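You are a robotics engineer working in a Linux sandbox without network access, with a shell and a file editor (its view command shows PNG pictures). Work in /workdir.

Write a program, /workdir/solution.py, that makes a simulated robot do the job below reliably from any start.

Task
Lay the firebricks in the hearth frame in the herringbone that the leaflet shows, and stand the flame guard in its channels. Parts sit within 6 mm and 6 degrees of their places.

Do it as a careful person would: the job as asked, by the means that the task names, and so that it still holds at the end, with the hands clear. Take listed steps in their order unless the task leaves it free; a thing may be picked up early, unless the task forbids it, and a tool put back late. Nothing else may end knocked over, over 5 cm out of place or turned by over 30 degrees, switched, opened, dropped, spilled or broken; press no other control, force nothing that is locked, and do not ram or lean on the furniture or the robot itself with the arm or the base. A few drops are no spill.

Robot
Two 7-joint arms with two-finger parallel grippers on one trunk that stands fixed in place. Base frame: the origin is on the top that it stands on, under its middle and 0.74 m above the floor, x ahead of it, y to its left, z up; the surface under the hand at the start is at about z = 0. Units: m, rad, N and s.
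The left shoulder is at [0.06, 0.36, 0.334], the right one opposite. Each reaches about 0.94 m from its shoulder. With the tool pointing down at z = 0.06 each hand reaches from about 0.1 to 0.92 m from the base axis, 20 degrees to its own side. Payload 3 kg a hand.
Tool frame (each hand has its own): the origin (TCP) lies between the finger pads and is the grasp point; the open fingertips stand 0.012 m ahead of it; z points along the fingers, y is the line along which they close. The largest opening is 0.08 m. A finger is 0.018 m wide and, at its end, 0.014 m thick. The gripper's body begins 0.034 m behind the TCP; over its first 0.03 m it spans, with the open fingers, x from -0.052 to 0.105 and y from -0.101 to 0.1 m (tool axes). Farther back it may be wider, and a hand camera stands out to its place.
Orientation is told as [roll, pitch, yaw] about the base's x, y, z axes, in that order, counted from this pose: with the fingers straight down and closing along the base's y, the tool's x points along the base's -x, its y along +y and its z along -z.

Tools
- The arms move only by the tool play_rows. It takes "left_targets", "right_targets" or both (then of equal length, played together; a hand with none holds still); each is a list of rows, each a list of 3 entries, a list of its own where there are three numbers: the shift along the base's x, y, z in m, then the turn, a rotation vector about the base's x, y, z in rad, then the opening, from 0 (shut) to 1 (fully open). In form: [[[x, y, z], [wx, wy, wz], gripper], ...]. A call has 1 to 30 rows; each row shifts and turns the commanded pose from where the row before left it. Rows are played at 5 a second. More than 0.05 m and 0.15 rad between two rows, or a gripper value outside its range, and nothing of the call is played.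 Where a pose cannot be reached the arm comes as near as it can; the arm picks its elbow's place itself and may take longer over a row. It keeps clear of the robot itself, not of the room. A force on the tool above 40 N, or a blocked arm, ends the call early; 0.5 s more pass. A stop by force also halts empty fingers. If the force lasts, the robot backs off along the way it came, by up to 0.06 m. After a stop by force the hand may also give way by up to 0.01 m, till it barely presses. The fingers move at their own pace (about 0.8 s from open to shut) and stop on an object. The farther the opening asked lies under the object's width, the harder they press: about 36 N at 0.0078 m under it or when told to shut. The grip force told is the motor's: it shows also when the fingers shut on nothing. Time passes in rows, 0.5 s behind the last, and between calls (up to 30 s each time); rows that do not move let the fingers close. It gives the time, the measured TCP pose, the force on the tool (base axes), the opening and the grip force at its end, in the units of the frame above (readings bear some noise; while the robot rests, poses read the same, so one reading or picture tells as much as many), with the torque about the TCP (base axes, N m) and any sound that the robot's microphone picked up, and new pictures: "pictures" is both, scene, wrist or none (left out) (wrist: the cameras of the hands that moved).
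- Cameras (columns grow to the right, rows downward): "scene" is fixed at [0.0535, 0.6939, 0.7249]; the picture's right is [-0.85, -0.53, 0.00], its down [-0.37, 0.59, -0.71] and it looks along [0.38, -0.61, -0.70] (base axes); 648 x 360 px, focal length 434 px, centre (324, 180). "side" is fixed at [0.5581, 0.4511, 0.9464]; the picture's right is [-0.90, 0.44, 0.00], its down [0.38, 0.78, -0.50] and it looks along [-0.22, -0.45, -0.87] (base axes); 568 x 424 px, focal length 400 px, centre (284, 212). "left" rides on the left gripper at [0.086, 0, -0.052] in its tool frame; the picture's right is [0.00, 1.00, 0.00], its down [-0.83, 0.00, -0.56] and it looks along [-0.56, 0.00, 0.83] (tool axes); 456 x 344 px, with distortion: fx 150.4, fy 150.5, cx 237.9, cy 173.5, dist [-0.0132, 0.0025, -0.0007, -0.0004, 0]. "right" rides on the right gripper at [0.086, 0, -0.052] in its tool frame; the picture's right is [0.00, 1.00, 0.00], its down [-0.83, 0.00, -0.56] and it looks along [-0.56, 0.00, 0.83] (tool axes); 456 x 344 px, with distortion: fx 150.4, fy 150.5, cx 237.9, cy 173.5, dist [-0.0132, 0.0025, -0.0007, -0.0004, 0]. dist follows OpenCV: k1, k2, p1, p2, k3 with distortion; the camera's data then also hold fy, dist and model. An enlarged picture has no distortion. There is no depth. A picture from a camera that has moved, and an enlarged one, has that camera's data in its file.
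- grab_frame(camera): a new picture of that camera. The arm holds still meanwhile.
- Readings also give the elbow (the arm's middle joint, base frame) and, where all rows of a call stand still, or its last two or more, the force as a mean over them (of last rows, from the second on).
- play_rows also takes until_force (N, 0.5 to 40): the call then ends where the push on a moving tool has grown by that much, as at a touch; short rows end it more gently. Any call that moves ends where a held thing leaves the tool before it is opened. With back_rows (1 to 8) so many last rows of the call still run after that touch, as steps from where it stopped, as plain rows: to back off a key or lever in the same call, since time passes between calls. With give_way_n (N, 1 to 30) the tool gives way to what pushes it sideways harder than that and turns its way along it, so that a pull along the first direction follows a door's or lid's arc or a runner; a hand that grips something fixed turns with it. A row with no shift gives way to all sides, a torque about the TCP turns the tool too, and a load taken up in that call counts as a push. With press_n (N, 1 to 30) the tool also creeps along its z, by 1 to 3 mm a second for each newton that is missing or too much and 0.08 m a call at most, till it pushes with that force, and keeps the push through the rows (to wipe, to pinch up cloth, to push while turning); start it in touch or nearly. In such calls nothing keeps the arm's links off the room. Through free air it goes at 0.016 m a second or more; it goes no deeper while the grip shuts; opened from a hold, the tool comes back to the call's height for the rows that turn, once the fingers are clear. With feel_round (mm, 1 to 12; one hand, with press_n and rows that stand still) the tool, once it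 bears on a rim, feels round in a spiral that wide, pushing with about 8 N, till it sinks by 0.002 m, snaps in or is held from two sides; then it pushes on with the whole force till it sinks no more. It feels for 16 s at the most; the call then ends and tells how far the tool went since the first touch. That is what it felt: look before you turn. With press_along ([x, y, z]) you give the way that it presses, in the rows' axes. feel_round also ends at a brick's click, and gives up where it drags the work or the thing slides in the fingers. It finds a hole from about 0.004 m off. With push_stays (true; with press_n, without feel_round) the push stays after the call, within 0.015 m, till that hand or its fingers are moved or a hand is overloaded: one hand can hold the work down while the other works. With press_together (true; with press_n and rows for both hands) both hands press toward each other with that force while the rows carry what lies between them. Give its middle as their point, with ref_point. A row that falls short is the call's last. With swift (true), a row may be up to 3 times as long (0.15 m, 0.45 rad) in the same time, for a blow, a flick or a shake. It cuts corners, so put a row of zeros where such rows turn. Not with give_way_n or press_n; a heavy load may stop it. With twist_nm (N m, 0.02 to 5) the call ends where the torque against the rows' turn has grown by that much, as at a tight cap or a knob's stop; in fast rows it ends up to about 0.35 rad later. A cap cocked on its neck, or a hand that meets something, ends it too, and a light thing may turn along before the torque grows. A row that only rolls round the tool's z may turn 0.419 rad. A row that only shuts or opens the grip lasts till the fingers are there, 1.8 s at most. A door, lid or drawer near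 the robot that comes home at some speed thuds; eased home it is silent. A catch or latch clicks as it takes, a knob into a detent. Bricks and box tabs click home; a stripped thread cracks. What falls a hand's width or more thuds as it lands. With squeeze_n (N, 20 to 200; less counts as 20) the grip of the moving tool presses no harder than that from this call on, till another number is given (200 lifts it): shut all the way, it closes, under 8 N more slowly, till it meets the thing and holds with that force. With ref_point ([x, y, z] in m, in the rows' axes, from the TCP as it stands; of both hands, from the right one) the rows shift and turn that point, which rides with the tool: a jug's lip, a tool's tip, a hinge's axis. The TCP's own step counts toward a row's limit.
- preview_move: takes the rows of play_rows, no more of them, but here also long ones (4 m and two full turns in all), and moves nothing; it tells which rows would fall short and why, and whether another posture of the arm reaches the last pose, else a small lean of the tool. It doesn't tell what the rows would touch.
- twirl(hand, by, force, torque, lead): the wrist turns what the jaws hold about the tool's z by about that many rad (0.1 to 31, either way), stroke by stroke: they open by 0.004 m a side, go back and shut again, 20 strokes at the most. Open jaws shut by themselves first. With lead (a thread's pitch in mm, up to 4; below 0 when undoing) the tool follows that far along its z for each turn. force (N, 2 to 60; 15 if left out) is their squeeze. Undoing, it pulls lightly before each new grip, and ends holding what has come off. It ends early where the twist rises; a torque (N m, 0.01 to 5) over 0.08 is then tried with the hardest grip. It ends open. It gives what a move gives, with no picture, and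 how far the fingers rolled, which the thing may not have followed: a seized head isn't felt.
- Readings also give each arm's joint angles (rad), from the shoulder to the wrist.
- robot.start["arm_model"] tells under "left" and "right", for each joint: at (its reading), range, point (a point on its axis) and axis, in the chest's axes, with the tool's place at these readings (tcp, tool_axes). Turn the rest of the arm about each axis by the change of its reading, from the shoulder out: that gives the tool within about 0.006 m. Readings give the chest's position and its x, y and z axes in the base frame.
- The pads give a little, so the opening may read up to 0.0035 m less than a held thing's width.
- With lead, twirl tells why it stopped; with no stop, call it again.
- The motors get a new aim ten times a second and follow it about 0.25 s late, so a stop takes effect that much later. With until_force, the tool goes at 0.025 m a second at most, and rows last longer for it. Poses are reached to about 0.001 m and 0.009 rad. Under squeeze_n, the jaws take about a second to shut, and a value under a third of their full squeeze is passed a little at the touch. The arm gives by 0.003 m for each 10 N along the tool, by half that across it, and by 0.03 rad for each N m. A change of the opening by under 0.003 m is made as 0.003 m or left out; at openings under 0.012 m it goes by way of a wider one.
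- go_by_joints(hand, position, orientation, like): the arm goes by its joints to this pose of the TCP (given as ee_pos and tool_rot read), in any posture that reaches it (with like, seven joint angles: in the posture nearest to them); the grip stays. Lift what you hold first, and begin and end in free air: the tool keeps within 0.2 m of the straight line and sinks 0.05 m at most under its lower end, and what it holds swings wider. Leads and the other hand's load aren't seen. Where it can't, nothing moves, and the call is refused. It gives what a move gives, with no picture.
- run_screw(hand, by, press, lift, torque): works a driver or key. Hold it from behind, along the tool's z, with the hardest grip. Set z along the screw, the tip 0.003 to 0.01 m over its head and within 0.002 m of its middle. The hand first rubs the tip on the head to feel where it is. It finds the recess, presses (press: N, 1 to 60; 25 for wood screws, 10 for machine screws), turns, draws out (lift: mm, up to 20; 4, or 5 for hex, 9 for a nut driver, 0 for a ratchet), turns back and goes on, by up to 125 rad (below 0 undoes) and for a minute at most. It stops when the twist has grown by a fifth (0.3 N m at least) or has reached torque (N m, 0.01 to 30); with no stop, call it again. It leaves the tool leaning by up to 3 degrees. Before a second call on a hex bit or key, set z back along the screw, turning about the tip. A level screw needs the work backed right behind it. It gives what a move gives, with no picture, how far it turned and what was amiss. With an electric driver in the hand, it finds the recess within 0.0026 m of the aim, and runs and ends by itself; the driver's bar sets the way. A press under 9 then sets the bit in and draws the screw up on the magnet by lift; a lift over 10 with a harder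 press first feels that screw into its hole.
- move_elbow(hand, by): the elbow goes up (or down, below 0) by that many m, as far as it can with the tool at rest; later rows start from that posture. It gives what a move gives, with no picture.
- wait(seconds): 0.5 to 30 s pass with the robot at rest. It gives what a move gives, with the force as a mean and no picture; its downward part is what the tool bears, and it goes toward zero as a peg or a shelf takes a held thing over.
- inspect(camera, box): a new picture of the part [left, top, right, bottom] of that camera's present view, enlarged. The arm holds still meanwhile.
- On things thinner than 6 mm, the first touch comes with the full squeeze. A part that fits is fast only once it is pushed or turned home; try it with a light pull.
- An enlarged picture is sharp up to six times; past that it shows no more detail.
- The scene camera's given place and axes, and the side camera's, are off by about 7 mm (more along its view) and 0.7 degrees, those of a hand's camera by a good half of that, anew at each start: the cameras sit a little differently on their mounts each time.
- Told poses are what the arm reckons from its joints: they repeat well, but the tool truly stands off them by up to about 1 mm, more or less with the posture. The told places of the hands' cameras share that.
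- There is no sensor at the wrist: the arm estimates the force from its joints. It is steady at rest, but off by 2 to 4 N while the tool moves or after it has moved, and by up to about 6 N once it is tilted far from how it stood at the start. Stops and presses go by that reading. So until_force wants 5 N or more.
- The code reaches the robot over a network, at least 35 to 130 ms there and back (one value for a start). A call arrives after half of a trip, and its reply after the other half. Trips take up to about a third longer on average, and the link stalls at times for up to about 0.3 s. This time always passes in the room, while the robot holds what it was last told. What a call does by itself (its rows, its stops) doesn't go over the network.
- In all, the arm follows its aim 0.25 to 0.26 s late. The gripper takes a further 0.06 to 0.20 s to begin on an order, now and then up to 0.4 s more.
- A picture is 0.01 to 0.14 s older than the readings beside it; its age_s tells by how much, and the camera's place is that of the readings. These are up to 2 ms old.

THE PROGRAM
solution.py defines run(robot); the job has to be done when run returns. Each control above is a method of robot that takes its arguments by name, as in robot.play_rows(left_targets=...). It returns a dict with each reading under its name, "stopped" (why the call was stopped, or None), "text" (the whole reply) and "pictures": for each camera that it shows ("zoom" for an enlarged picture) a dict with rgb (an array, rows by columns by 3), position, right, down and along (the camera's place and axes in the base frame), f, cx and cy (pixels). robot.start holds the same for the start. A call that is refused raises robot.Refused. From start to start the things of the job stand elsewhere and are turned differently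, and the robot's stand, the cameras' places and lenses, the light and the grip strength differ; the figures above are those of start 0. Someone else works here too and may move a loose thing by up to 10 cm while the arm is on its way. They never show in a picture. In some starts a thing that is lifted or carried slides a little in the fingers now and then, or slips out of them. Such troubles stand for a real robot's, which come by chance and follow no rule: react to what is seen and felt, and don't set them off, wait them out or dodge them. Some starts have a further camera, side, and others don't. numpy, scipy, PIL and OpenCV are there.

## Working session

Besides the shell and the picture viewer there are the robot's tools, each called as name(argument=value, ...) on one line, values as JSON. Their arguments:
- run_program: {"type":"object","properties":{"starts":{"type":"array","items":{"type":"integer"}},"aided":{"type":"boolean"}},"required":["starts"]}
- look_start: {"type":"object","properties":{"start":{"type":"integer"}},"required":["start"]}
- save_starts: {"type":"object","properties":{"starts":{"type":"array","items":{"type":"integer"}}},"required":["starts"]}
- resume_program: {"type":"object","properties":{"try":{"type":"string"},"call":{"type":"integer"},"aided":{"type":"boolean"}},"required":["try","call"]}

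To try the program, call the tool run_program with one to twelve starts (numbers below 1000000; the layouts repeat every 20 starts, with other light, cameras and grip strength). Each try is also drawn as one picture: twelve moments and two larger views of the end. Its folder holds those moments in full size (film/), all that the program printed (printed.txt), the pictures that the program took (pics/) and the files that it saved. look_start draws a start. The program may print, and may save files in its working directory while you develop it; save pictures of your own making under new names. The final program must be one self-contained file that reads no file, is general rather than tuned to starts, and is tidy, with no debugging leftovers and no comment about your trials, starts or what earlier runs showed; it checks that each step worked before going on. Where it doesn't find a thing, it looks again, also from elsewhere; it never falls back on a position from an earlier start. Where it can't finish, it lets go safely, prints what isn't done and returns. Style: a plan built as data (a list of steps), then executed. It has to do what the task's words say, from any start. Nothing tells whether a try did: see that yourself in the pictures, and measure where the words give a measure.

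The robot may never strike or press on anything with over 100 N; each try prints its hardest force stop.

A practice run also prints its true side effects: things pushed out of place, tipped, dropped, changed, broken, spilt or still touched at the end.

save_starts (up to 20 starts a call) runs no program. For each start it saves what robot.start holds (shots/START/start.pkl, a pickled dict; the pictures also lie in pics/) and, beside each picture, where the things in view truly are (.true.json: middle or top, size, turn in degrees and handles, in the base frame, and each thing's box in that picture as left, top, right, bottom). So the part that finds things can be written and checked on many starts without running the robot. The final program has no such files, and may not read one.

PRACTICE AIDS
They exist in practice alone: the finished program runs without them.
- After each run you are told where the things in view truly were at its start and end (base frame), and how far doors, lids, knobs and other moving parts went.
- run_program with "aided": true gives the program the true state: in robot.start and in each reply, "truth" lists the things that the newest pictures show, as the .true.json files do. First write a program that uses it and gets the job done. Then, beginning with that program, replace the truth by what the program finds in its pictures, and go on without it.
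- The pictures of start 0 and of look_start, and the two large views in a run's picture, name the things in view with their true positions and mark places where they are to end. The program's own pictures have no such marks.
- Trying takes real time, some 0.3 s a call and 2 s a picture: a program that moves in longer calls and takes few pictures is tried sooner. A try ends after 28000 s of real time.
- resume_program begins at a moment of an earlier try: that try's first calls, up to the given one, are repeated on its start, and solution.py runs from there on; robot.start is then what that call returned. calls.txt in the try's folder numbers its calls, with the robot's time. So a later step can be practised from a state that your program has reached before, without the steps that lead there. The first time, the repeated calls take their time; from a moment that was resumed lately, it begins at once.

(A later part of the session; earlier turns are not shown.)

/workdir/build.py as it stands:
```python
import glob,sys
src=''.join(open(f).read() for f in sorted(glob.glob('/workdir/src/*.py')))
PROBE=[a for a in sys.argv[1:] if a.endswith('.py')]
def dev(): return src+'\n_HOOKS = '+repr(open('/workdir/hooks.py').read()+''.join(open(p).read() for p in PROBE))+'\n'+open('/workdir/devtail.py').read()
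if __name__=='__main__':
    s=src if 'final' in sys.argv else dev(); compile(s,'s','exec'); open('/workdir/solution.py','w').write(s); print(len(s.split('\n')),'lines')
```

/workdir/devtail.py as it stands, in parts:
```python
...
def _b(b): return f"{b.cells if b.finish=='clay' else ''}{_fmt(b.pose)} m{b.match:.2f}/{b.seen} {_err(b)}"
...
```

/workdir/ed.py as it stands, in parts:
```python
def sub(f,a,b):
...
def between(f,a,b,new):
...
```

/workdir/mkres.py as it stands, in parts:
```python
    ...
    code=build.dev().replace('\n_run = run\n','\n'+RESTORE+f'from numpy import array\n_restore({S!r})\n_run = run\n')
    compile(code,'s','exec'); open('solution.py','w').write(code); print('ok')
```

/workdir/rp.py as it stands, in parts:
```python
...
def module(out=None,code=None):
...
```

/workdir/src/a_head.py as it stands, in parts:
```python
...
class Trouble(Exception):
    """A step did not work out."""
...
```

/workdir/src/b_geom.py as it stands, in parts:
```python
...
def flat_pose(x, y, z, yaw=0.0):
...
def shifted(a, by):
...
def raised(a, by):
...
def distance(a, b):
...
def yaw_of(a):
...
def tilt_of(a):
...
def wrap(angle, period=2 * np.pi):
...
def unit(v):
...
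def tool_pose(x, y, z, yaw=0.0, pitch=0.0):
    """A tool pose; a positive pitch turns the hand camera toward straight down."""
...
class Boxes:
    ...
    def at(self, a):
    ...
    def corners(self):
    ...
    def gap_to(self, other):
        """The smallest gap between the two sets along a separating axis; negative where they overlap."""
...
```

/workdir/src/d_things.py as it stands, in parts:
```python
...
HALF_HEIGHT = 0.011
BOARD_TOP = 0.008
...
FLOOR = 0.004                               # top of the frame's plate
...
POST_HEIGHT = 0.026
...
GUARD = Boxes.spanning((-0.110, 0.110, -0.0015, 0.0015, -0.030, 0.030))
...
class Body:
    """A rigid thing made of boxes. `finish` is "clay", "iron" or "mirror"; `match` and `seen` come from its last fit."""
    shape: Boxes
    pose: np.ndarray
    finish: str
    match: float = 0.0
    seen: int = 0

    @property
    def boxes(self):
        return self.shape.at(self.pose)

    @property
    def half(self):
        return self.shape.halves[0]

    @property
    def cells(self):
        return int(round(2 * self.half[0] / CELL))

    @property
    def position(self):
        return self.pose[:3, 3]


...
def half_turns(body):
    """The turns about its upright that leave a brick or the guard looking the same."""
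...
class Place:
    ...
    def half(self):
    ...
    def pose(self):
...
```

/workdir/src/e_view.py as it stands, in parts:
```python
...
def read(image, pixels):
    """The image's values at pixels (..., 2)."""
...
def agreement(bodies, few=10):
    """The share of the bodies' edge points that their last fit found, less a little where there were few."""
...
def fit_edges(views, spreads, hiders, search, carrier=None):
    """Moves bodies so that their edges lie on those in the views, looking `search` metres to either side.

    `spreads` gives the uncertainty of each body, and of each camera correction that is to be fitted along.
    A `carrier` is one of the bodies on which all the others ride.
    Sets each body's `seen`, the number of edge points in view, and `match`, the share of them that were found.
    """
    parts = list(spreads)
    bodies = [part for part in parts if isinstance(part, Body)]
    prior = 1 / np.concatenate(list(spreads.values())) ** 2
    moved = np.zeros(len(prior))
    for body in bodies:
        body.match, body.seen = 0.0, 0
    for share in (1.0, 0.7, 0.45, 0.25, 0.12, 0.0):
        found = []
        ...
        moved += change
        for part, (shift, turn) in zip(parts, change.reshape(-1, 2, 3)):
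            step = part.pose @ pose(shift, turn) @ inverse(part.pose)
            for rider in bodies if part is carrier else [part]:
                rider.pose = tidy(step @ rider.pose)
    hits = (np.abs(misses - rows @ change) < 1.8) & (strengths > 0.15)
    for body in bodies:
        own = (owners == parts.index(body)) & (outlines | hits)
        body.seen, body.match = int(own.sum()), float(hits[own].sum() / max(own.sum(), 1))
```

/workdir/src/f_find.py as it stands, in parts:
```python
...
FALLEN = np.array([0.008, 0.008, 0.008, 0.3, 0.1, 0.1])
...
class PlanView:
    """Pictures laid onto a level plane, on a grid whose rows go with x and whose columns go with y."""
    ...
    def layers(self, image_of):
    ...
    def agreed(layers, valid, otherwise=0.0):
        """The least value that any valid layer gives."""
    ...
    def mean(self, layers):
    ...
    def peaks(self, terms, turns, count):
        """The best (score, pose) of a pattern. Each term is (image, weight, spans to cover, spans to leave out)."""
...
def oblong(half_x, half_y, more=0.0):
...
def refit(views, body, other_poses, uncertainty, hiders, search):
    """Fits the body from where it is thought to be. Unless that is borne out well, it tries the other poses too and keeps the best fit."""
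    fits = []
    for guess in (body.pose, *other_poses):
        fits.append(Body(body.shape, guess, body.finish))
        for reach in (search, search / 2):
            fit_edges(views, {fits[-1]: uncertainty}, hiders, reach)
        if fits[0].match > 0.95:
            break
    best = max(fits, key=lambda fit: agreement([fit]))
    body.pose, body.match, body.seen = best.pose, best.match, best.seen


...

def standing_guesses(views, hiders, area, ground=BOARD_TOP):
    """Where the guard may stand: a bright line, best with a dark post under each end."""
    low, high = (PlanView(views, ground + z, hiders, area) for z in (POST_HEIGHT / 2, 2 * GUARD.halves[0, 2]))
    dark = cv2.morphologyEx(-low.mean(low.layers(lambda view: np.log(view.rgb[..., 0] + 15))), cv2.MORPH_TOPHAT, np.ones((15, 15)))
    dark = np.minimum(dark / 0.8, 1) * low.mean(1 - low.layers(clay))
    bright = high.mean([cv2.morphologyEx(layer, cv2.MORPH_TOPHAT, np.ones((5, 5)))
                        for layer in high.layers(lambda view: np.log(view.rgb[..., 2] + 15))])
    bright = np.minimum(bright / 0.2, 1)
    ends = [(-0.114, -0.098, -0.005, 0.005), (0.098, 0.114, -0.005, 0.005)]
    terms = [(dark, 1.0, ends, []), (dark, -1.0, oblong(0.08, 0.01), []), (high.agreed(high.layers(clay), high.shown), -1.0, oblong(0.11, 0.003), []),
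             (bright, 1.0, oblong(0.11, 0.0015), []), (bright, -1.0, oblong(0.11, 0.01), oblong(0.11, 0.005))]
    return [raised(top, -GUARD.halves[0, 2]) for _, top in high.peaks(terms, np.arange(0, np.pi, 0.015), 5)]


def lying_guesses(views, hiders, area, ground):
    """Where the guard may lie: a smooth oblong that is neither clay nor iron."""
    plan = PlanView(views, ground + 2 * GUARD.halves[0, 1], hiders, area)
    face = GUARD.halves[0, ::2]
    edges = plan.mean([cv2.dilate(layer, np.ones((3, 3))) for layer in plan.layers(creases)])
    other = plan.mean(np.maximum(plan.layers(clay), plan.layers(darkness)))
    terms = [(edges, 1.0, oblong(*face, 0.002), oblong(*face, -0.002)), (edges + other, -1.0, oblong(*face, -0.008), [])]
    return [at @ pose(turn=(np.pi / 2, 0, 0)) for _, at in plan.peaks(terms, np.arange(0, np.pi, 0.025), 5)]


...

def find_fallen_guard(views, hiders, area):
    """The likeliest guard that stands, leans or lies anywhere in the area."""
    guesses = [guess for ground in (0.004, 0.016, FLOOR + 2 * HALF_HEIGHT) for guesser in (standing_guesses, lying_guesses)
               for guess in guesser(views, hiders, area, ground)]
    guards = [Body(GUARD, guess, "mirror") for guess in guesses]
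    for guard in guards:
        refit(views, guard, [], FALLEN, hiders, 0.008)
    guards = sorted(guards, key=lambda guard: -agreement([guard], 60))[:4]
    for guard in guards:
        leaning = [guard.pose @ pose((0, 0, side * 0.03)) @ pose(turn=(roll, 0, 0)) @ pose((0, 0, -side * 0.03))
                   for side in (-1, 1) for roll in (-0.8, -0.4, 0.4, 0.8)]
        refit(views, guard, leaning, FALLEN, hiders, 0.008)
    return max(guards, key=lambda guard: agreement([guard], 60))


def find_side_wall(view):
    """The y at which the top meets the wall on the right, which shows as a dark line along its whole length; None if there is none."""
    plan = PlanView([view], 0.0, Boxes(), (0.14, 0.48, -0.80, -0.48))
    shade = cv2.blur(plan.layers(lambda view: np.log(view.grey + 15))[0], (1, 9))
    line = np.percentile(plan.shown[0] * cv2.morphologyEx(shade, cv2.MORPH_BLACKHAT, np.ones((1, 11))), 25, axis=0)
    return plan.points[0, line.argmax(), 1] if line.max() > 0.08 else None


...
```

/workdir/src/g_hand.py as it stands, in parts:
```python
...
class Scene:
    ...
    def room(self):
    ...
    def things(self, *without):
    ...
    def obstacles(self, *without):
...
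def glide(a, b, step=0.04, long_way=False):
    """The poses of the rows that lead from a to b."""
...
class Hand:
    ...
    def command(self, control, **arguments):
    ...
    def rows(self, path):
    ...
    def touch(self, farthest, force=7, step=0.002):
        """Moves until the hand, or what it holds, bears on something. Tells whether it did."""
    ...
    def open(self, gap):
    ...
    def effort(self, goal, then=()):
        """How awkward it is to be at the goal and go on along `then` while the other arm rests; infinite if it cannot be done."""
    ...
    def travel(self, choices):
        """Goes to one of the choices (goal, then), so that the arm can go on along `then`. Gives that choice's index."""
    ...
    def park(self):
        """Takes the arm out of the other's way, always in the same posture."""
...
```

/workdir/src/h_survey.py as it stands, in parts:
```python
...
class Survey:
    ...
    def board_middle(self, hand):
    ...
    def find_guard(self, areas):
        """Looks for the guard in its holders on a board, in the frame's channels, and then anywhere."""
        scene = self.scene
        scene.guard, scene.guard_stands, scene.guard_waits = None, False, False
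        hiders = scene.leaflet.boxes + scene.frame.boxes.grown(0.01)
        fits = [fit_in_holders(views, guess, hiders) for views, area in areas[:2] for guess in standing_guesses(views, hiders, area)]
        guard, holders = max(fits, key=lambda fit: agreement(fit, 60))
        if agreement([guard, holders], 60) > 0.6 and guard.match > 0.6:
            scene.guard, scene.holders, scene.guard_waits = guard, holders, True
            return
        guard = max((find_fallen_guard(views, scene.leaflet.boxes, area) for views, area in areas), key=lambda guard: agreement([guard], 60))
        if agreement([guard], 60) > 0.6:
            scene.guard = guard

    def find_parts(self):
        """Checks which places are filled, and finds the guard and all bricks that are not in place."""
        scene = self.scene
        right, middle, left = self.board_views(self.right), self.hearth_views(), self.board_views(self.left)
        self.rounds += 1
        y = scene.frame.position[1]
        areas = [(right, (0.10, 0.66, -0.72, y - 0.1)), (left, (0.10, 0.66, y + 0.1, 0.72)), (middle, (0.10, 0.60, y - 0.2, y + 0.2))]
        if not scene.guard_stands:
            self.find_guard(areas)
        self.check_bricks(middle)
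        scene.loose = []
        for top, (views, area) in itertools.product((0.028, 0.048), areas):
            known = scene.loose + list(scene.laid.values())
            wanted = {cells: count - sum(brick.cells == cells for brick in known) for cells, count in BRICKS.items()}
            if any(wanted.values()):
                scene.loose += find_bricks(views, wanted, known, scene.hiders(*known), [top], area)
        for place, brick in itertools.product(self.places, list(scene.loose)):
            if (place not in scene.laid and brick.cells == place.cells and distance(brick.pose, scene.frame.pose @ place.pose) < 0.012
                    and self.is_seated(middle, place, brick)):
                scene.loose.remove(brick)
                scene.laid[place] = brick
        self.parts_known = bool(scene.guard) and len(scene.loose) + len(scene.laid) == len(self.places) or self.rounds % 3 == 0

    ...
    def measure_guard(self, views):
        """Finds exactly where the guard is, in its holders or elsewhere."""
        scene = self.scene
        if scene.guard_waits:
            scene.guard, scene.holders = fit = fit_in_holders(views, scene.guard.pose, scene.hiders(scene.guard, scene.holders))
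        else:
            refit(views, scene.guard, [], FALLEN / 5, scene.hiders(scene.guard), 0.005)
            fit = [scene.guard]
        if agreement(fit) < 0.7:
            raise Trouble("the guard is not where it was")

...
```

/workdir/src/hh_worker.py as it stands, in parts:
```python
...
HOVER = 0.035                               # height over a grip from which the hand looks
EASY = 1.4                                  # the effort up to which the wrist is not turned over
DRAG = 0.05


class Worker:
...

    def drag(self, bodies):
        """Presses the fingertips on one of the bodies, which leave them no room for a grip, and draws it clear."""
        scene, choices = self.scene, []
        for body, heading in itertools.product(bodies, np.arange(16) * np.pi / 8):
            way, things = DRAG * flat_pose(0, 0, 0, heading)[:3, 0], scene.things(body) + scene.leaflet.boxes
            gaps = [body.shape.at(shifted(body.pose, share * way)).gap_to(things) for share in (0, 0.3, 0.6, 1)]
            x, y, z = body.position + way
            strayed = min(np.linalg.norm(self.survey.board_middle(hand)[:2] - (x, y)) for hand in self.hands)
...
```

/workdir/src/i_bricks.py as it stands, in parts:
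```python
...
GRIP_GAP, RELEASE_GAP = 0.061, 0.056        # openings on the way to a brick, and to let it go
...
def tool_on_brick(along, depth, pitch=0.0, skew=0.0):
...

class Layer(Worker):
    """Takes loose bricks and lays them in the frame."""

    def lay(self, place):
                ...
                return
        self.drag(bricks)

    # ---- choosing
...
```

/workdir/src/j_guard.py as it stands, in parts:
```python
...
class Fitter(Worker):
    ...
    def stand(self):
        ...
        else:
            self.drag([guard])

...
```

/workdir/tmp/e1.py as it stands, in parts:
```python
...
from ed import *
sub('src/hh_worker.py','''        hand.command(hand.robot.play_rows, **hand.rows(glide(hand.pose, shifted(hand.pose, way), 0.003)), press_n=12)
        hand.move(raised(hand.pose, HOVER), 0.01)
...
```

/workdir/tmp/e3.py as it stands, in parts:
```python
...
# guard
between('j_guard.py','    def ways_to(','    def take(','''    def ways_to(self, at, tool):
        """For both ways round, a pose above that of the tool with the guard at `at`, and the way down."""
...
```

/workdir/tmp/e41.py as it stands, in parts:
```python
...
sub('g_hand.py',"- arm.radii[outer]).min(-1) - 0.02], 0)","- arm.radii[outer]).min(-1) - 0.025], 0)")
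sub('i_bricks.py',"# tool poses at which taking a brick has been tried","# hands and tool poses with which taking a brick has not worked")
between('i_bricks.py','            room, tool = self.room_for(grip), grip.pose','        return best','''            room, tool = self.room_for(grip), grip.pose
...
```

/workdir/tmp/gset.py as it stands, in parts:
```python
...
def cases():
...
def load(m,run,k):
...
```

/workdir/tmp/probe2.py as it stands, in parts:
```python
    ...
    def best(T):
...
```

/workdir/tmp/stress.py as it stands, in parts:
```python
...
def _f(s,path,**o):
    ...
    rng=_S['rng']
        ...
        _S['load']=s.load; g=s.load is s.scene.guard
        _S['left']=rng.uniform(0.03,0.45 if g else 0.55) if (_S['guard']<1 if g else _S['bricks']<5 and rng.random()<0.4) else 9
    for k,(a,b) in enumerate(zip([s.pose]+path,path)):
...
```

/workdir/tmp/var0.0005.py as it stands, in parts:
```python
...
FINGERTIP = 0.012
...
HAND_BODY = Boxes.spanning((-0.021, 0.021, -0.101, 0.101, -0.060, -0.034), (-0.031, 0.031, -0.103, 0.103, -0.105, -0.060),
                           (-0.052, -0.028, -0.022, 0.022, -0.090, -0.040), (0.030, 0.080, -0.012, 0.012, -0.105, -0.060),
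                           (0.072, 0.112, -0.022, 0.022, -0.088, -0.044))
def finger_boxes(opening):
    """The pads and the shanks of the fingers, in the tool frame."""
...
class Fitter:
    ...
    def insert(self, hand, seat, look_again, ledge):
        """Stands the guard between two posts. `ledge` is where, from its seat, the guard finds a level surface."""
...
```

```bash
cd /workdir && cat > tmp/e2.py <<'EOF'
import sys; sys.path.insert(0,'.')
from ed import *
sub('src/d_things.py','''`finish` is "clay", "iron" or "mirror"; `match` and `seen` come from its last fit."""''','''`finish` is "clay", "iron" or "mirror"; `match`, `contrast` and `seen` come from its last fit."""''')
sub('src/d_things.py','''    match: float = 0.0
''','''    match: float = 0.0
    contrast: float = 0.0
''')
sub('src/e_view.py','''    Sets each body's `seen`, the number of edge points in view, and `match`, the share of them that were found.
''','''    Sets each body's `seen`, the number of edge points in view, `match`, the share of them that were found, and their mean `contrast`.
''')
sub('src/e_view.py','''        body.seen, body.match = int(own.sum()), float(hits[own].sum() / max(own.sum(), 1))
''','''        body.seen = int(own.sum())
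        body.match, body.contrast = (float(values[own].sum() / max(body.seen, 1)) for values in (hits, hits * strengths))
''')
sub('src/f_find.py','''    body.pose, body.match, body.seen = best.pose, best.match, best.seen
''','''    vars(body).update(vars(best))
''')
between('src/f_find.py','def standing_guesses','def lying_guesses','''def standing_guesses(views, hiders, area, ground=BOARD_TOP, posts=False):
    """Where the guard may stand: a bright line, and if there are `posts`, a dark one under each end."""
    low, high = (PlanView(views, ground + z, hiders, area) for z in (POST_HEIGHT / 2, 2 * GUARD.halves[0, 2]))
    dark = cv2.morphologyEx(-low.mean(low.layers(lambda view: np.log(view.rgb[..., 0] + 15))), cv2.MORPH_TOPHAT, np.ones((15, 15)))
    dark = np.minimum(dark / 0.8, 1) * low.mean(1 - low.layers(clay))
    bright = high.mean([cv2.morphologyEx(layer, cv2.MORPH_TOPHAT, np.ones((5, 5)))
                        for layer in high.layers(lambda view: np.log(view.rgb[..., 2] + 15))])
    bright = np.minimum(bright / 0.2, 1)
    terms = [(bright, 1.0, oblong(0.11, 0.0015), []), (bright, -1.0, oblong(0.11, 0.01), oblong(0.11, 0.005))]
    if posts:
        ends = [(-0.114, -0.098, -0.005, 0.005), (0.098, 0.114, -0.005, 0.005)]
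        terms += [(dark, 1.0, ends, []), (dark, -1.0, oblong(0.08, 0.01), []), (high.agreed(high.layers(clay), high.shown), -1.0, oblong(0.11, 0.003), [])]
    return [raised(top, -GUARD.halves[0, 2]) for _, top in high.peaks(terms, np.arange(0, np.pi, 0.015), 5 if posts else 16)]


''')
between('src/f_find.py','def find_fallen_guard','def find_side_wall','''def plainness(body):
    """How strongly the body's edges showed in its last fit, from 0 to 1."""
    return body.contrast * body.seen / (body.seen + 40)


def find_fallen_guard(views, hiders, area):
    """The likeliest guard that stands, leans or lies anywhere in the area."""
    guesses = [guess for ground in (0.004, 0.016, FLOOR + 2 * HALF_HEIGHT) for guesser in (standing_guesses, lying_guesses)
               for guess in guesser(views, hiders, area, ground)]
    guards = [Body(GUARD, guess, "mirror") for guess in guesses]
    for guard in guards:
        fit_edges(views, {guard: FALLEN}, hiders, 0.008)
    guards = sorted(guards, key=plainness)[-6:]
    for guard in guards:
        leaning = [guard.pose @ pose((0, 0, side * 0.03)) @ pose(turn=(roll, 0, 0)) @ pose((0, 0, -side * 0.03))
                   for side in (-1, 1) for roll in (-0.8, -0.4, 0.4, 0.8)]
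        refit(views, guard, leaning + lengthwise(guard), FALLEN, hiders, 0.008)
    return max(guards, key=plainness)


def lengthwise(guard):
    return [guard.pose @ pose((along, 0, 0)) for along in (-0.03, -0.015, 0.015, 0.03)]


''')
sub('src/h_survey.py','standing_guesses(views, hiders, area)]','standing_guesses(views, hiders, area, posts=True)]')
sub('src/h_survey.py','''key=lambda guard: agreement([guard], 60))
        if agreement([guard], 60) > 0.6:''','''key=plainness)
        if plainness(guard) > 0.55:''')
sub('src/h_survey.py','refit(views, scene.guard, [], FALLEN / 5,','refit(views, scene.guard, lengthwise(scene.guard), FALLEN / 5,')
EOF
python tmp/e2.py && cat > tmp/t72.py <<'EOF'
import sys; sys.path.insert(0,'/workdir'); sys.path.insert(0,'/workdir/tmp')
import numpy as np, rp, gset, time, pickle
from multiprocessing import Pool
def job(c):
    run,k,t=c; m=rp.module(); sc,areas=gset.load(m,run,k); out=[f'{run} {k}']; T=np.array(t[0][0]); t0=time.process_time()
    for views,area in areas:
        g=m.find_fallen_guard(views,sc.leaflet.boxes,area)
        out.append(f'    d{np.linalg.norm(g.position-T)*1000:4.0f} pl {m.plainness(g):.2f} c{g.contrast:.2f} {m._b(g)} low {g.boxes.corners()[:,2].min()*1000:.0f} gap {g.boxes.gap_to(sc.things())*1000:.0f} {time.process_time()-t0:.0f}s')
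    return '\n'.join(out)
if __name__=='__main__':
    with Pool(2) as p:
        for r in p.imap(job,gset.cases()): print(r)
EOF
time OMP_NUM_THREADS=1 python tmp/t72.py
```

```text
Traceback (most recent call last):
  File "/workdir/tmp/e2.py", line 18, in <module>
    between('src/f_find.py','def standing_guesses','def lying_guesses','''def standing_guesses(views, hiders, area, ground=BOARD_TOP, posts=False):
    ~~~~~~~^^^^^^^^^^^^^^^^^^^^^^^^^^^^^^^^^^^^^^^^^^^^^^^^^^^^^^^^^^^^^^^^^^^^^^^^^^^^^^^^^^^^^^^^^^^^^^^^^^^^^^^^^^^^^^^^^^^^^^^^^^^^^^^^^^^^^^^^
  File "/workdir/ed.py", line 5, in between
    f='/workdir/src/'+f; s=open(f).read(); i=s.index(a); j=s.index(b,i+1) if b else len(s); open(f,'w').write(s[:i]+new+s[j:])
                           ~~~~^^^
FileNotFoundError: [Errno 2] No such file or directory: '/workdir/src/src/f_find.py'
python3.13: can't open file '/workdir/tmp/t72.py': [Errno 2] No such file or directory

real	0m0.013s
user	0m0.009s
sys	0m0.004s
```

```bash
cd /workdir && cat > ed.py <<'EOF'
import os
def _p(f): return f if os.path.exists(f) else '/workdir/src/'+f
def sub(f,a,b):
    f=_p(f); s=open(f).read(); assert s.count(a)==1,(f,s.count(a),a[:60]); open(f,'w').write(s.replace(a,b))
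def between(f,a,b,new):
    f=_p(f); s=open(f).read(); i=s.index(a); j=s.index(b,i+1) if b else len(s); open(f,'w').write(s[:i]+new+s[j:])
EOF
python - <<'EOF'
s=open('/workdir/tmp/e2.py').read()
i=s.index("between('src/f_find.py','def standing_guesses'")
open('/workdir/tmp/e3.py','w').write("import sys; sys.path.insert(0,'.')\nfrom ed import *\n"+s[i:])
EOF
python tmp/e3.py; cat > tmp/t72.py <<'EOF'
import sys; sys.path.insert(0,'/workdir'); sys.path.insert(0,'/workdir/tmp')
import numpy as np, rp, gset, time, pickle
from multiprocessing import Pool
def job(c):
    run,k,t=c; m=rp.module(); sc,areas=gset.load(m,run,k); out=[f'{run} {k}']; T=np.array(t[0][0]); t0=time.process_time()
    for views,area in areas:
        g=m.find_fallen_guard(views,sc.leaflet.boxes,area)
        out.append(f'    d{np.linalg.norm(g.position-T)*1000:4.0f} pl {m.plainness(g):.2f} c{g.contrast:.2f} {m._b(g)} low {g.boxes.corners()[:,2].min()*1000:.0f} gap {g.boxes.gap_to(sc.things())*1000:.0f} {time.process_time()-t0:.0f}s')
    return '\n'.join(out)
if __name__=='__main__':
    with Pool(2) as p:
        for r in p.imap(job,gset.cases()): print(r)
EOF
time OMP_NUM_THREADS=1 python tmp/t72.py
```

```text
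028_start42 732
    d   2 pl 0.85 c0.97 (419.0,-304.9,13.0 y78.9 t87.8) m1.00/296  low 7 gap -2 11s
    d 364 pl 0.77 c0.87 (328.2,44.6,55.7 y3.2 t16.2) m0.90/312  low 19 gap 10 27s
    d 149 pl 0.75 c0.85 (287.8,-235.7,26.8 y4.2 t89.3) m0.88/306  low 18 gap -0 39s
028_start46 1127
    d 151 pl 0.78 c0.90 (329.6,-220.5,33.4 y170.1 t25.5) m0.95/265  low 4 gap -0 11s
    d 388 pl 0.81 c0.96 (343.4,21.7,19.6 y172.3 t16.4) m0.97/230  low -19 gap -9 21s
    d 279 pl 0.61 c0.72 (489.7,-115.5,34.0 y79.7 t71.2) m0.77/215  low 22 gap 0 31s
028_start47 943
    d   3 pl 0.76 c0.87 (469.5,-286.6,35.9 y110.6 t1.5) m0.95/271  low 3 gap 29 12s
    d 391 pl 0.77 c0.88 (321.5,74.6,34.0 y8.0 t7.9) m0.92/275  low 2 gap -1 25s
    d 442 pl 0.71 c0.83 (314.4,125.9,15.1 y10.3 t42.3) m0.84/243  low -31 gap 39 35s
028_start47 987
    d   2 pl 0.77 c0.87 (469.6,-287.2,37.2 y110.9 t0.8) m0.97/306  low 7 gap 29 9s
    d 384 pl 0.75 c0.86 (341.9,74.7,27.2 y9.2 t9.5) m0.87/293  low -5 gap -6 22s
    d 439 pl 0.71 c0.82 (315.5,123.5,17.9 y12.3 t43.4) m0.83/245  low -31 gap 41 33s
028_start47 1024
    d   4 pl 0.78 c0.92 (470.8,-286.5,33.6 y111.1 t0.9) m0.99/234  low 3 gap 28 10s
    d 377 pl 0.77 c0.92 (341.2,67.2,29.8 y7.9 t31.7) m0.94/207  low 0 gap -8 22s
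    d 442 pl 0.72 c0.84 (317.2,126.5,15.2 y6.3 t40.2) m0.85/235  low -23 gap 34 31s
028_start47 1062
    d   4 pl 0.76 c0.87 (470.4,-286.8,34.5 y110.8 t1.2) m0.97/269  low 3 gap 28 9s
    d 383 pl 0.78 c0.89 (343.5,74.2,46.9 y8.4 t29.5) m0.93/279  low 19 gap -5 22s
    d 441 pl 0.72 c0.84 (315.8,124.9,16.6 y10.9 t42.6) m0.85/244  low -30 gap 40 31s
028_start47 1101
    d   2 pl 0.75 c0.85 (469.6,-286.9,36.7 y110.7 t1.1) m0.94/307  low 5 gap 29 12s
    d 400 pl 0.83 c0.93 (337.8,89.4,63.3 y8.5 t35.3) m0.95/313  low 38 gap 8 25s
    d 438 pl 0.72 c0.83 (316.8,122.8,19.1 y12.2 t43.4) m0.84/249  low -30 gap 40 34s
028_start47 1137
    d   4 pl 0.78 c0.92 (470.9,-286.5,34.0 y111.1 t0.8) m0.99/234  low 3 gap 28 9s
    d 392 pl 0.76 c0.90 (312.8,71.4,27.6 y7.6 t12.3) m0.93/225  low -4 gap -7 21s
    d 440 pl 0.71 c0.82 (316.3,124.2,17.3 y12.8 t43.7) m0.84/243  low -33 gap 41 31s
028_start48 804
    d   2 pl 0.82 c0.95 (449.0,-272.9,13.0 y144.3 t88.9) m0.99/249  low 7 gap -1 10s
    d 365 pl 0.66 c0.79 (353.6,78.6,35.3 y5.8 t39.8) m0.82/199  low 7 gap -10 22s
    d 409 pl 0.67 c0.83 (331.9,117.9,34.7 y2.7 t42.9) m0.89/170  low 2 gap 32 32s
028_start48 844
    d   3 pl 0.82 c0.94 (449.4,-271.7,12.5 y143.5 t89.2) m1.00/268  low 7 gap -2 9s
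    d 341 pl 0.70 c0.82 (333.1,48.7,26.0 y8.1 t35.8) m0.88/240  low -2 gap -16 21s
    d 411 pl 0.67 c0.82 (328.0,121.1,31.5 y1.1 t42.6) m0.87/168  low 2 gap 32 30s
real	2m46.116s
user	5m26.651s
sys	0m1.633s
```

```bash
cd /workdir && cat > tmp/e4.py <<'EOF'
import sys; sys.path.insert(0,'.')
from ed import *
between('f_find.py','def find_fallen_guard','def lengthwise','''def find_fallen_guard(areas, hiders):
    """The likeliest guard that stands, leans or lies anywhere. Each area comes with its own views; all views judge a guess."""
    all_views, guards = [view for views, _ in areas for view in views], []
    for (views, area), ground, guesser in itertools.product(areas, (0.004, 0.016, FLOOR + 2 * HALF_HEIGHT), (standing_guesses, lying_guesses)):
        for guess in guesser(views, hiders, area, ground):
            guards.append(Body(GUARD, guess, "mirror"))
            refit(views, guards[-1], [], FALLEN, hiders, 0.008)
    guards = [guard for guard in guards if plainness(guard) > 0.4]
    for guard in guards:
        fit_edges(all_views, {guard: FALLEN / 5}, hiders, 0.003)
    guards = sorted(guards, key=plainness)[-10:]
    for guard in guards:
        leaning = [guard.pose @ pose((0, 0, side * 0.03)) @ pose(turn=(roll, 0, 0)) @ pose((0, 0, -side * 0.03))
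                   for side in (-1, 1) for roll in (-0.8, -0.4, 0.4, 0.8)]
        refit(all_views, guard, leaning + lengthwise(guard), FALLEN, hiders, 0.008)
    return max((guard for guard in guards if plainness(guard) > 0.6), key=plainness, default=None)


''')
between('h_survey.py','        guard = max((find_fallen_guard','    def find_parts','''        else:
            scene.guard = find_fallen_guard(areas, scene.leaflet.boxes)

''')
sub('h_survey.py','''scene.guard_waits = guard, holders, True
            return
''','''scene.guard_waits = guard, holders, True
''')
EOF
python tmp/e4.py; cat > tmp/t72.py <<'EOF'
import sys; sys.path.insert(0,'/workdir'); sys.path.insert(0,'/workdir/tmp')
import numpy as np, rp, gset, time, pickle
from multiprocessing import Pool
def job(c):
    run,k,t=c; m=rp.module(); sc,areas=gset.load(m,run,k); out=[f'{run} {k}']; T=np.array(t[0][0]); t0=time.process_time()
    G=[]; rf=m.refit
    def refit(views,b,o,*a):
        rf(views,b,o,*a)
        if o: G.append(b)
    m.refit=refit
    m.find_fallen_guard(areas,sc.leaflet.boxes)
    D=lambda g:np.linalg.norm(g.position-T)
    for S in ([g for g in G if D(g)<0.03],[g for g in G if D(g)>=0.03]):
        for g in sorted(S,key=m.plainness)[-1:]:
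            out.append(f'    n{len(S)} d{D(g)*1000:4.0f} pl {m.plainness(g):.2f} c{g.contrast:.2f} {m._b(g)} low {g.boxes.corners()[:,2].min()*1000:.0f} gap {g.boxes.gap_to(sc.things())*1000:.0f} {time.process_time()-t0:.0f}s')
    return '\n'.join(out)
if __name__=='__main__':
    with Pool(2) as p:
        for r in p.imap(job,gset.cases()): print(r,flush=True)
EOF
time OMP_NUM_THREADS=1 python tmp/t72.py
```

```text
028_start42 732
    n3 d   1 pl 0.87 c0.94 (419.1,-305.8,14.4 y78.8 t87.7) m0.99/520  low 8 gap -1 50s
    n7 d 223 pl 0.74 c1.00 (584.9,-158.0,7.6 y89.7 t88.9) m1.00/115  low 4 gap 73 50s
028_start46 1127
    n3 d   1 pl 0.79 c0.86 (366.5,-364.3,9.8 y89.7 t89.3) m1.00/480  low 7 gap 35 41s
    n7 d 278 pl 0.67 c0.75 (488.4,-116.5,36.3 y80.1 t66.6) m0.80/341  low 21 gap -0 41s
028_start47 943
    n3 d   3 pl 0.72 c0.79 (470.1,-287.0,35.0 y111.0 t1.0) m0.93/428  low 5 gap 29 55s
    n7 d 190 pl 0.69 c1.00 (573.4,-130.5,6.6 y90.1 t89.0) m1.00/91  low 4 gap 34 55s
028_start47 987
    n4 d   2 pl 0.74 c0.81 (469.6,-287.3,37.2 y110.9 t0.6) m0.94/419  low 7 gap 29 44s
    n6 d 223 pl 0.76 c1.00 (573.6,-91.5,6.7 y89.8 t89.7) m1.00/127  low 5 gap 57 44s
028_start47 1024
    n5 d   4 pl 0.75 c0.83 (470.7,-287.0,34.3 y111.3 t0.7) m0.95/357  low 4 gap 28 46s
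    n5 d 189 pl 0.74 c1.00 (573.7,-131.2,6.6 y90.2 t88.9) m1.00/119  low 4 gap 35 46s
028_start47 1062
    n4 d   2 pl 0.72 c0.79 (470.0,-287.3,36.7 y110.9 t0.4) m0.94/427  low 7 gap 29 57s
    n6 d 389 pl 0.69 c0.74 (334.1,77.0,34.7 y8.5 t8.1) m0.79/632  low 5 gap 1 57s
028_start47 1101
    n4 d   2 pl 0.73 c0.79 (469.4,-287.1,37.5 y110.8 t0.8) m0.92/425  low 7 gap 29 53s
    n6 d 215 pl 0.75 c1.00 (573.8,-100.2,6.7 y89.5 t89.1) m1.00/123  low 4 gap 57 53s
028_start47 1137
    n6 d   3 pl 0.75 c0.83 (470.8,-287.0,34.6 y111.3 t0.8) m0.96/359  low 4 gap 28 47s
    n4 d 186 pl 0.75 c1.00 (573.4,-133.9,8.8 y90.3 t85.0) m1.00/119  low 4 gap 35 47s
028_start48 804
    n3 d   2 pl 0.84 c0.91 (446.0,-273.9,15.3 y143.8 t87.6) m0.96/487  low 9 gap 2 49s
    n7 d 188 pl 0.67 c0.96 (574.9,-136.4,9.2 y89.4 t80.0) m0.97/95  low 2 gap 51 49s
028_start48 844
    n3 d   1 pl 0.84 c0.90 (446.3,-272.5,15.1 y143.0 t88.1) m0.96/538  low 9 gap 1 46s
    n7 d 172 pl 0.68 c0.93 (571.4,-154.7,-6.7 y89.1 t64.8) m0.96/105  low -21 gap 48 46s
real	4m8.704s
user	8m9.495s
sys	0m1.801s
```

```bash
cd /workdir && cat > tmp/e5.py <<'EOF'
import sys; sys.path.insert(0,'.')
from ed import *
sub('f_find.py','return body.contrast * body.seen / (body.seen + 40)','return body.contrast * body.match * min(body.seen / 350, 1)')
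sub('f_find.py','if plainness(guard) > 0.4]','if plainness(guard) > 0.25]')
sub('f_find.py','if plainness(guard) > 0.6), key','if plainness(guard) > 0.5), key')
between('src/hh_worker.py','    def drag(',None,'''    def ways_clear(self, bodies, room):
        """Ways (cost, body, shift) to draw one of the bodies to where `room(body)`, the room for a grip, is enough."""
        ways = []
        for body, heading, length in itertools.product(bodies, np.arange(16) * np.pi / 8, (0.025, 0.05)):
            shift = length * flat_pose(0, 0, 0, yaw_of(body.pose) + heading)[:3, 0]
            things = self.scene.things(body) + self.scene.leaflet.boxes
            gaps = [body.shape.at(shifted(body.pose, share * shift)).gap_to(things) for share in (0, 0.3, 0.6, 1)]
            if min(gaps) > min(gaps[0], 0) - 0.002:
                moved = replace(body, pose=shifted(body.pose, shift))
                strayed = min(np.linalg.norm((self.survey.board_middle(hand) - moved.position)[:2]) for hand in self.hands)
                ways.append((strayed + 50 * max(0.0, 0.01 - room(moved, things)), body, shift))
        return ways

    def drag(self, choices):
        """Presses the fingertips on a body that leaves them no room for a grip, and draws it along the best of the ways."""
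        for _, body, shift in sorted(choices, key=lambda choice: choice[0] + 0.2 * sum(old @ choice[2] > 0 for old in self.drags)):
            top = body.position[2] + body.half.min() / np.abs(body.pose[2, body.half.argmin()]).clip(0.5)
            tools = [tool_pose(*body.position[:2], top + FINGERTIP, yaw_of(body.pose) + k * np.pi / 2) for k in range(4)]
            ways = [(raised(tool, HOVER), [tool, shifted(tool, shift)]) for tool in tools
                    if min(HAND_BODY.at(at).gap_to(self.scene.obstacles(body)) for at in (tool, shifted(tool, shift))) > 0.003]
            efforts = {hand: min((hand.effort(*way) for way in ways), default=np.inf) for hand in self.hands}
            if min(efforts.values()) < np.inf:
                break
        else:
            raise Trouble("there is no room to take it, nor to draw it clear")
        self.drags.append(shift)
        hand = min(efforts, key=efforts.get)
        hand.other.park()
        hand.gap = 0.012
        _, (tool, _) = ways[hand.travel(ways)]
        if not hand.touch(raised(tool, -0.008)):
            raise Trouble("it is not where it was")
        hand.command(hand.robot.play_rows, **hand.rows([hand.pose] * 5 + glide(hand.pose, shifted(hand.pose, shift), 0.003)), press_n=18)
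        hand.command(hand.robot.play_rows, **hand.rows(glide(hand.pose, raised(hand.pose, HOVER + 0.01), 0.01)))
        body.pose = shifted(body.pose, shift)
        self.survey.frame_known = self.survey.parts_known = False


''')
sub('src/hh_worker.py','DRAG = 0.05\n','')
sub('i_bricks.py','''        self.drag(bricks)
''','''        self.drag(self.ways_home(strays) + self.ways_clear(bricks, room_beside))

    def ways_home(self, bricks):
        """Ways (cost, brick, shift) to slide bricks that lie flat in the frame into the open places next to them."""
        ways = []
        for brick, place in itertools.product(bricks, self.survey.places):
            seat = self.scene.frame.pose @ place.pose
            shift = (seat[:3, 3] - brick.position) * (1, 1, 0)
            if (place not in self.scene.laid and place.cells == brick.cells and distance(seat, brick.pose) < 0.025
                    and tilt_of(brick.pose) < 0.1 and abs(wrap(yaw_of(seat) - yaw_of(brick.pose), place.cells * np.pi / 2)) < 0.3):
                ways.append((-0.3, brick, shift + 0.002 * unit(shift)))
        return ways
''')
sub('i_bricks.py','''class Layer(Worker):''','''def room_beside(brick, things):
    return max(finger_boxes(GRIP_GAP).at(brick.pose @ turn @ tool_on_brick(0, 0.008)).gap_to(things) for turn in half_turns(brick))


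class Layer(Worker):''')
sub('j_guard.py','self.drag([guard])','self.drag(self.ways_clear([guard], lambda guard, things: guard.boxes.gap_to(things) / 3))')
EOF
python tmp/e5.py; cat src/a_head.py; grep -n "drag" hooks.py | cut -c1-200; grep -n "def wrap" -A4 src/b_geom.py; grep -n "def yaw_of" -A6 src/b_geom.py; grep -n "def distance" -A3 src/b_geom.py
```

```text
"""Lays the firebricks in the hearth frame as the leaflet shows and stands the flame guard in its channels.

The job is a list of steps (see make_plan), which run() works through. All things are found with
the two hand cameras: a coarse search in a plan view, then a fit of their edges. Lengths are in
metres, angles in radians, and a pose is a 4 x 4 matrix in the base frame.
"""
import itertools
from collections.abc import Callable
from contextlib import suppress
from dataclasses import dataclass, field
from functools import partial

import cv2
import numpy as np
from scipy.spatial.transform import Rotation

HANDS = ("left", "right")
UP = np.array([0.0, 0.0, 1.0])


class Trouble(Exception):
    """A step did not work out."""


class Touch(Trouble):
    """A move was ended by a force."""


28:_hook(Worker, 'drag', lambda r, s, b: f"{s.drags[-1]*1000} {[_b(x) for x in b]}")
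68:def wrap(angle, period=2 * np.pi):
69-    return (angle + period / 2) % period - period / 2
70-
71-
72-def unit(v):
56:def yaw_of(a):
57-    return float(np.arctan2(a[1, 0], a[0, 0]))
58-
59-
60-def tilt_of(a):
61-    return float(np.arccos(min(1.0, abs(a[2, 2]))))
62-
52:def distance(a, b):
53-    return float(np.linalg.norm(a[:3, 3] - b[:3, 3]))
54-
55-
--
118:    def distance_to(self, points):
119-        """The signed distance from each point to the nearest box."""
120-        if not len(self):
121-            return np.ones(points.shape[:-1])
```

```bash
cd /workdir && python - <<'EOF'
import sys; sys.path.insert(0,'.')
from ed import *
sub('a_head.py','dataclass, field','dataclass, field, replace')
sub('hooks.py','{[_b(x) for x in b]}")','{len(b)} choices")')
EOF
sed -n 590,600p runs/028_start46/calls.txt; head -3 runs/028_start46/calls.txt; cat drop.sh; time python mkres.py 028_start46 595
```

```text
590 710.2 s inspect
591 710.3 s inspect
592 710.4 s preview_move
593 712.5 s play_rows
594 712.6 s inspect
595 712.6 s inspect
596 729.6 s go_by_joints
597 729.7 s preview_move
598 732.9 s play_rows
599 732.9 s inspect
600 733.0 s inspect
1 2.1 s go_by_joints
2 2.2 s preview_move
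3 4.8 s play_rows
#!/bin/bash
# drop.sh RUN CALL "[mm,...]" [tries]
sed "s/@DROPS@/$3/; s/@TRIES@/${4:-6}/" tmp/pdrop.tpl > tmp/pdrop.py && python mkres.py $1 $2 tmp/pdrop.py
ok
real	1m59.789s
user	2m4.520s
sys	0m0.672s
```

resume_program(try="028_start46", call=595, aided=true)

```text
start 46: the program ran to its end; ended at 1044 s after 244 calls; force stops 0; side effects: none; picture: runs/029_start46/film.png
truly, at the start (base frame, m): hearth frame middle [0.338, -0.093, 0.015], turned 170.0 degrees; long firebrick middle [0.325, -0.493, 0.019], turned 49.0 degrees; square firebrick middle [0.418, -0.526, 0.019], turned -71.0 degrees; long firebrick middle [0.337, -0.375, 0.019], turned -96.0 degrees; square firebrick middle [0.445, -0.4, 0.019], turned -171.0 degrees; long firebrick middle [0.239, -0.498, 0.019], turned -96.0 degrees; long firebrick middle [0.237, -0.328, 0.019], turned -71.0 degrees; long firebrick middle [0.334, 0.184, 0.019], turned -92.0 degrees; long firebrick middle [0.423, 0.326, 0.019], turned 154.0 degrees; long firebrick middle [0.214, 0.218, 0.019], turned 174.0 degrees; square firebrick middle [0.427, 0.23, 0.019], turned 96.0 degrees; square firebrick middle [0.515, 0.209, 0.019], turned 46.0 degrees; long firebrick middle [0.272, 0.325, 0.019], turned -92.0 degrees; flame guard middle [0.494, -0.458, 0.038], turned -96.0 degrees; firebrick hearth leaflet middle [0.641, -0.1, 0.133], turned -90.0 degrees; parts board middle [0.36, -0.444, 0.017], turned -96.0 degrees
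truly, at the end (base frame, m): hearth frame middle [0.338, -0.093, 0.015], turned 170.0 degrees; long firebrick middle [0.38, -0.144, 0.015], turned -100.0 degrees; square firebrick middle [0.327, -0.159, 0.015], turned -11.0 degrees; long firebrick middle [0.241, -0.065, 0.015], turned -100.0 degrees; square firebrick middle [0.424, -0.175, 0.015], turned 80.0 degrees; long firebrick middle [0.31, -0.103, 0.015], turned -10.0 degrees; long firebrick middle [0.252, -0.144, 0.015], turned 170.0 degrees; long firebrick middle [0.3, -0.026, 0.015], turned -100.0 degrees; long firebrick middle [0.427, -0.023, 0.015], turned 170.0 degrees; long firebrick middle [0.369, -0.064, 0.015], turned 169.0 degrees; square firebrick middle [0.255, 0.008, 0.015], turned 80.0 degrees; square firebrick middle [0.354, -0.011, 0.015], turned 80.0 degrees; long firebrick middle [0.438, -0.101, 0.015], turned 80.0 degrees; flame guard middle [0.319, -0.197, 0.034], turned -10.0 degrees
lay brick 11: the left hand has lost what it held
The hearth is finished.
```

```bash
cd /workdir && python sc.py 029; grep -n "drag\|is_seated\|TROUBLE\|STOP" runs/029_start46/out.txt | cut -c1-200 | head -20
```

```text
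029_start46 OK  cells 20 max 1.9mm 1deg z0 guard [0.7 0.  0. ] calls 244 t 1044 The hearth is finished.
7:[4] STOP play_rows stopped in row 21 (left hand): the force on the tool changed by as much as was asked; the commanded pose now lies on the row's line, as far along as the tool got
9:[6] drag [ 9.7 -2.4  0. ] 3 choices 9s
15:[39] is_seated True off(-0.8,-1.8,-0.0 y0.2 t0.0) 2(428.0,-22.0,14.4 y169.8 t0.2) m1.00/156 err[ 1.   1.  -0.6] -0.2/0.2 0s
16:[39] is_seated True off(-0.6,-1.5,0.0 y90.0 t0.0) 1(354.0,-8.8,14.4 y-100.4 t0.2) m1.00/132 err[ 0.   2.2 -0.6] -0.4/0.2 0s
17:[39] is_seated True off(-1.7,0.2,-0.0 y180.0 t0.0) 2(299.9,-24.1,14.5 y79.6 t0.2) m1.00/200 err[-0.1  1.9 -0.5] -0.4/0.2 0s
18:[39] is_seated True off(1.8,-1.7,0.0 y-0.1 t0.0) 1(253.3,9.9,14.5 y169.6 t0.2) m1.00/144 err[-1.7  1.9 -0.5] -0.4/0.2 0s
19:[39] is_seated True off(-1.6,-1.4,0.0 y0.3 t0.0) 2(240.2,-64.1,14.7 y-100.1 t0.2) m1.00/240 err[-0.8  0.9 -0.3] -0.1/0.2 0s
20:[39] is_seated True off(-0.7,-1.0,0.0 y0.2 t0.0) 2(369.5,-63.0,14.5 y169.8 t0.2) m0.99/187 err[ 0.5  1.  -0.5] 0.8/0.2 0s
21:[39] is_seated True off(-1.4,0.7,0.0 y-180.0 t0.0) 2(438.9,-100.6,14.6 y79.7 t0.2) m0.99/189 err[ 0.9  0.4 -0.4] -0.3/0.2 0s
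22:[39] is_seated True off(1.3,0.4,0.0 y-179.5 t0.0) 2(380.0,-143.4,14.8 y80.1 t0.2) m1.00/207 err[ 0.   0.6 -0.2] 0.1/0.2 0s
23:[39] is_seated True off(0.7,-1.8,0.0 y179.9 t0.0) 2(310.2,-102.1,14.7 y-10.5 t0.2) m1.00/245 err[ 0.2  0.9 -0.3] -0.5/0.2 0s
24:[39] is_seated True off(-0.2,1.1,0.0 y-90.7 t0.0) 1(326.2,-158.8,14.9 y79.0 t0.2) m0.98/195 err[-0.8  0.2 -0.1] -0.0/0.2 0s
32:[52] STOP play_rows stopped in row 21 (left hand): the force on the tool changed by as much as was asked; the commanded pose now lies on the row's line, as far along as the tool got
39:[85] is_seated True off(-0.8,-1.7,0.0 y0.3 t0.0) 2(427.8,-22.1,14.4 y169.9 t0.1) m1.00/158 err[ 0.8  0.9 -0.6] -0.1/0.1 0s
40:[85] is_seated True off(-0.6,-1.4,0.0 y90.1 t0.0) 1(353.8,-8.9,14.5 y-100.3 t0.1) m1.00/134 err[-0.2  2.1 -0.5] -0.3/0.1 0s
41:[85] is_seated True off(-1.6,0.2,0.0 y-179.9 t0.0) 2(299.8,-24.2,14.6 y79.7 t0.1) m1.00/199 err[-0.2  1.8 -0.4] -0.3/0.1 0s
42:[85] is_seated True off(1.6,-1.6,-0.0 y-0.0 t0.0) 1(253.3,9.7,14.6 y169.6 t0.1) m1.00/142 err[-1.7  1.7 -0.4] -0.4/0.1 0s
43:[85] is_seated True off(-1.6,-1.5,0.0 y0.2 t0.0) 2(239.8,-64.1,14.8 y-100.2 t0.1) m0.99/243 err[-1.2  0.9 -0.2] -0.2/0.1 0s
44:[85] is_seated True off(-0.6,-1.0,0.0 y0.2 t0.0) 2(369.3,-63.0,14.6 y169.8 t0.1) m1.00/188 err[ 0.3  1.  -0.4] 0.8/0.1 0s
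45:[85] is_seated True off(-1.5,0.5,0.0 y180.0 t0.0) 2(438.5,-100.6,14.5 y79.6 t0.1) m0.99/191 err[ 0.5  0.4 -0.5] -0.4/0.1 0s
```

```bash
cd /workdir && python - <<'EOF'
s=open('mkres.py').read()
s=s.replace("    compile(code,'s','exec')","    if os.environ.get('FRESH'): code=code.replace('v.rounds=1;','v.rounds=1; v.parts_known=False;')\n    compile(code,'s','exec')")
open('mkres.py','w').write(s)
EOF
time FRESH=1 python mkres.py 028_start47 943
```

```text
ok
real	3m54.675s
user	4m4.871s
sys	0m1.140s
```

resume_program(try="028_start47", call=943, aided=true)

```text
start 47: the program ran to its end; ended at 1379 s after 82 calls; force stops 0; side effects: none; picture: runs/030_start47/film.png
truly, at the start (base frame, m): hearth frame middle [0.342, -0.041, 0.015], turned 8.0 degrees; long firebrick middle [0.343, -0.442, 0.019], turned -89.0 degrees; square firebrick middle [0.432, -0.472, 0.019], turned 90.0 degrees; long firebrick middle [0.342, -0.31, 0.019], turned -89.0 degrees; square firebrick middle [0.427, -0.325, 0.019], turned -89.0 degrees; long firebrick middle [0.216, -0.471, 0.019], turned -163.0 degrees; long firebrick middle [0.237, -0.277, 0.019], turned -129.0 degrees; long firebrick middle [0.345, 0.199, 0.019], turned -90.0 degrees; long firebrick middle [0.492, 0.391, 0.019], turned -139.0 degrees; long firebrick middle [0.217, 0.217, 0.019], turned -154.0 degrees; square firebrick middle [0.523, 0.209, 0.019], turned 91.0 degrees; square firebrick middle [0.546, 0.29, 0.017], turned 79.0 degrees; long firebrick middle [0.249, 0.325, 0.019], turned -86.0 degrees; flame guard middle [0.507, -0.374, 0.038], turned -89.0 degrees; parts board middle [0.372, -0.376, 0.017], turned -89.0 degrees; firebrick hearth leaflet middle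 [0.641, -0.05, 0.133], turned -90.0 degrees
truly, at the end (base frame, m): hearth frame middle [0.342, -0.041, 0.015], turned 8.0 degrees; long firebrick middle [0.286, -0.008, 0.015], turned 99.0 degrees; square firebrick middle [0.233, 0.009, 0.015], turned -172.0 degrees; long firebrick middle [0.401, -0.094, 0.015], turned -82.0 degrees; square firebrick middle [0.453, -0.111, 0.015], turned -82.0 degrees; long firebrick middle [0.407, 0.035, 0.015], turned -171.0 degrees; long firebrick middle [0.443, -0.037, 0.015], turned -82.0 degrees; long firebrick middle [0.324, -0.079, 0.015], turned -172.0 degrees; long firebrick middle [0.28, -0.136, 0.015], turned -172.0 degrees; long firebrick middle [0.245, -0.066, 0.015], turned 99.0 degrees; square firebrick middle [0.353, -0.126, 0.015], turned 98.0 degrees; square firebrick middle [0.332, 0.025, 0.015], turned 8.0 degrees; long firebrick middle [0.365, -0.022, 0.015], turned -172.0 degrees; flame guard middle [0.326, 0.063, 0.034], turned 8.0 degrees; parts board middle [0.372, -0.376, 0.017], turned -89.0 degrees
The hearth is finished.
```

```bash
cd /workdir && sed -i "s/_S\['bricks'\]<5 and rng.random()<0.4/_S['bricks']<6 and rng.random()<0.08+0.045*len(s.scene.laid)/" tmp/stress.py && grep -n "rng.random" tmp/stress.py && python build.py tmp/stress.py
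```

```text
11:        _S['left']=rng.uniform(0.03,0.45 if g else 0.55) if (_S['guard']<1 if g else _S['bricks']<6 and rng.random()<0.08+0.045*len(s.scene.laid)) else 9
2117 lines
```

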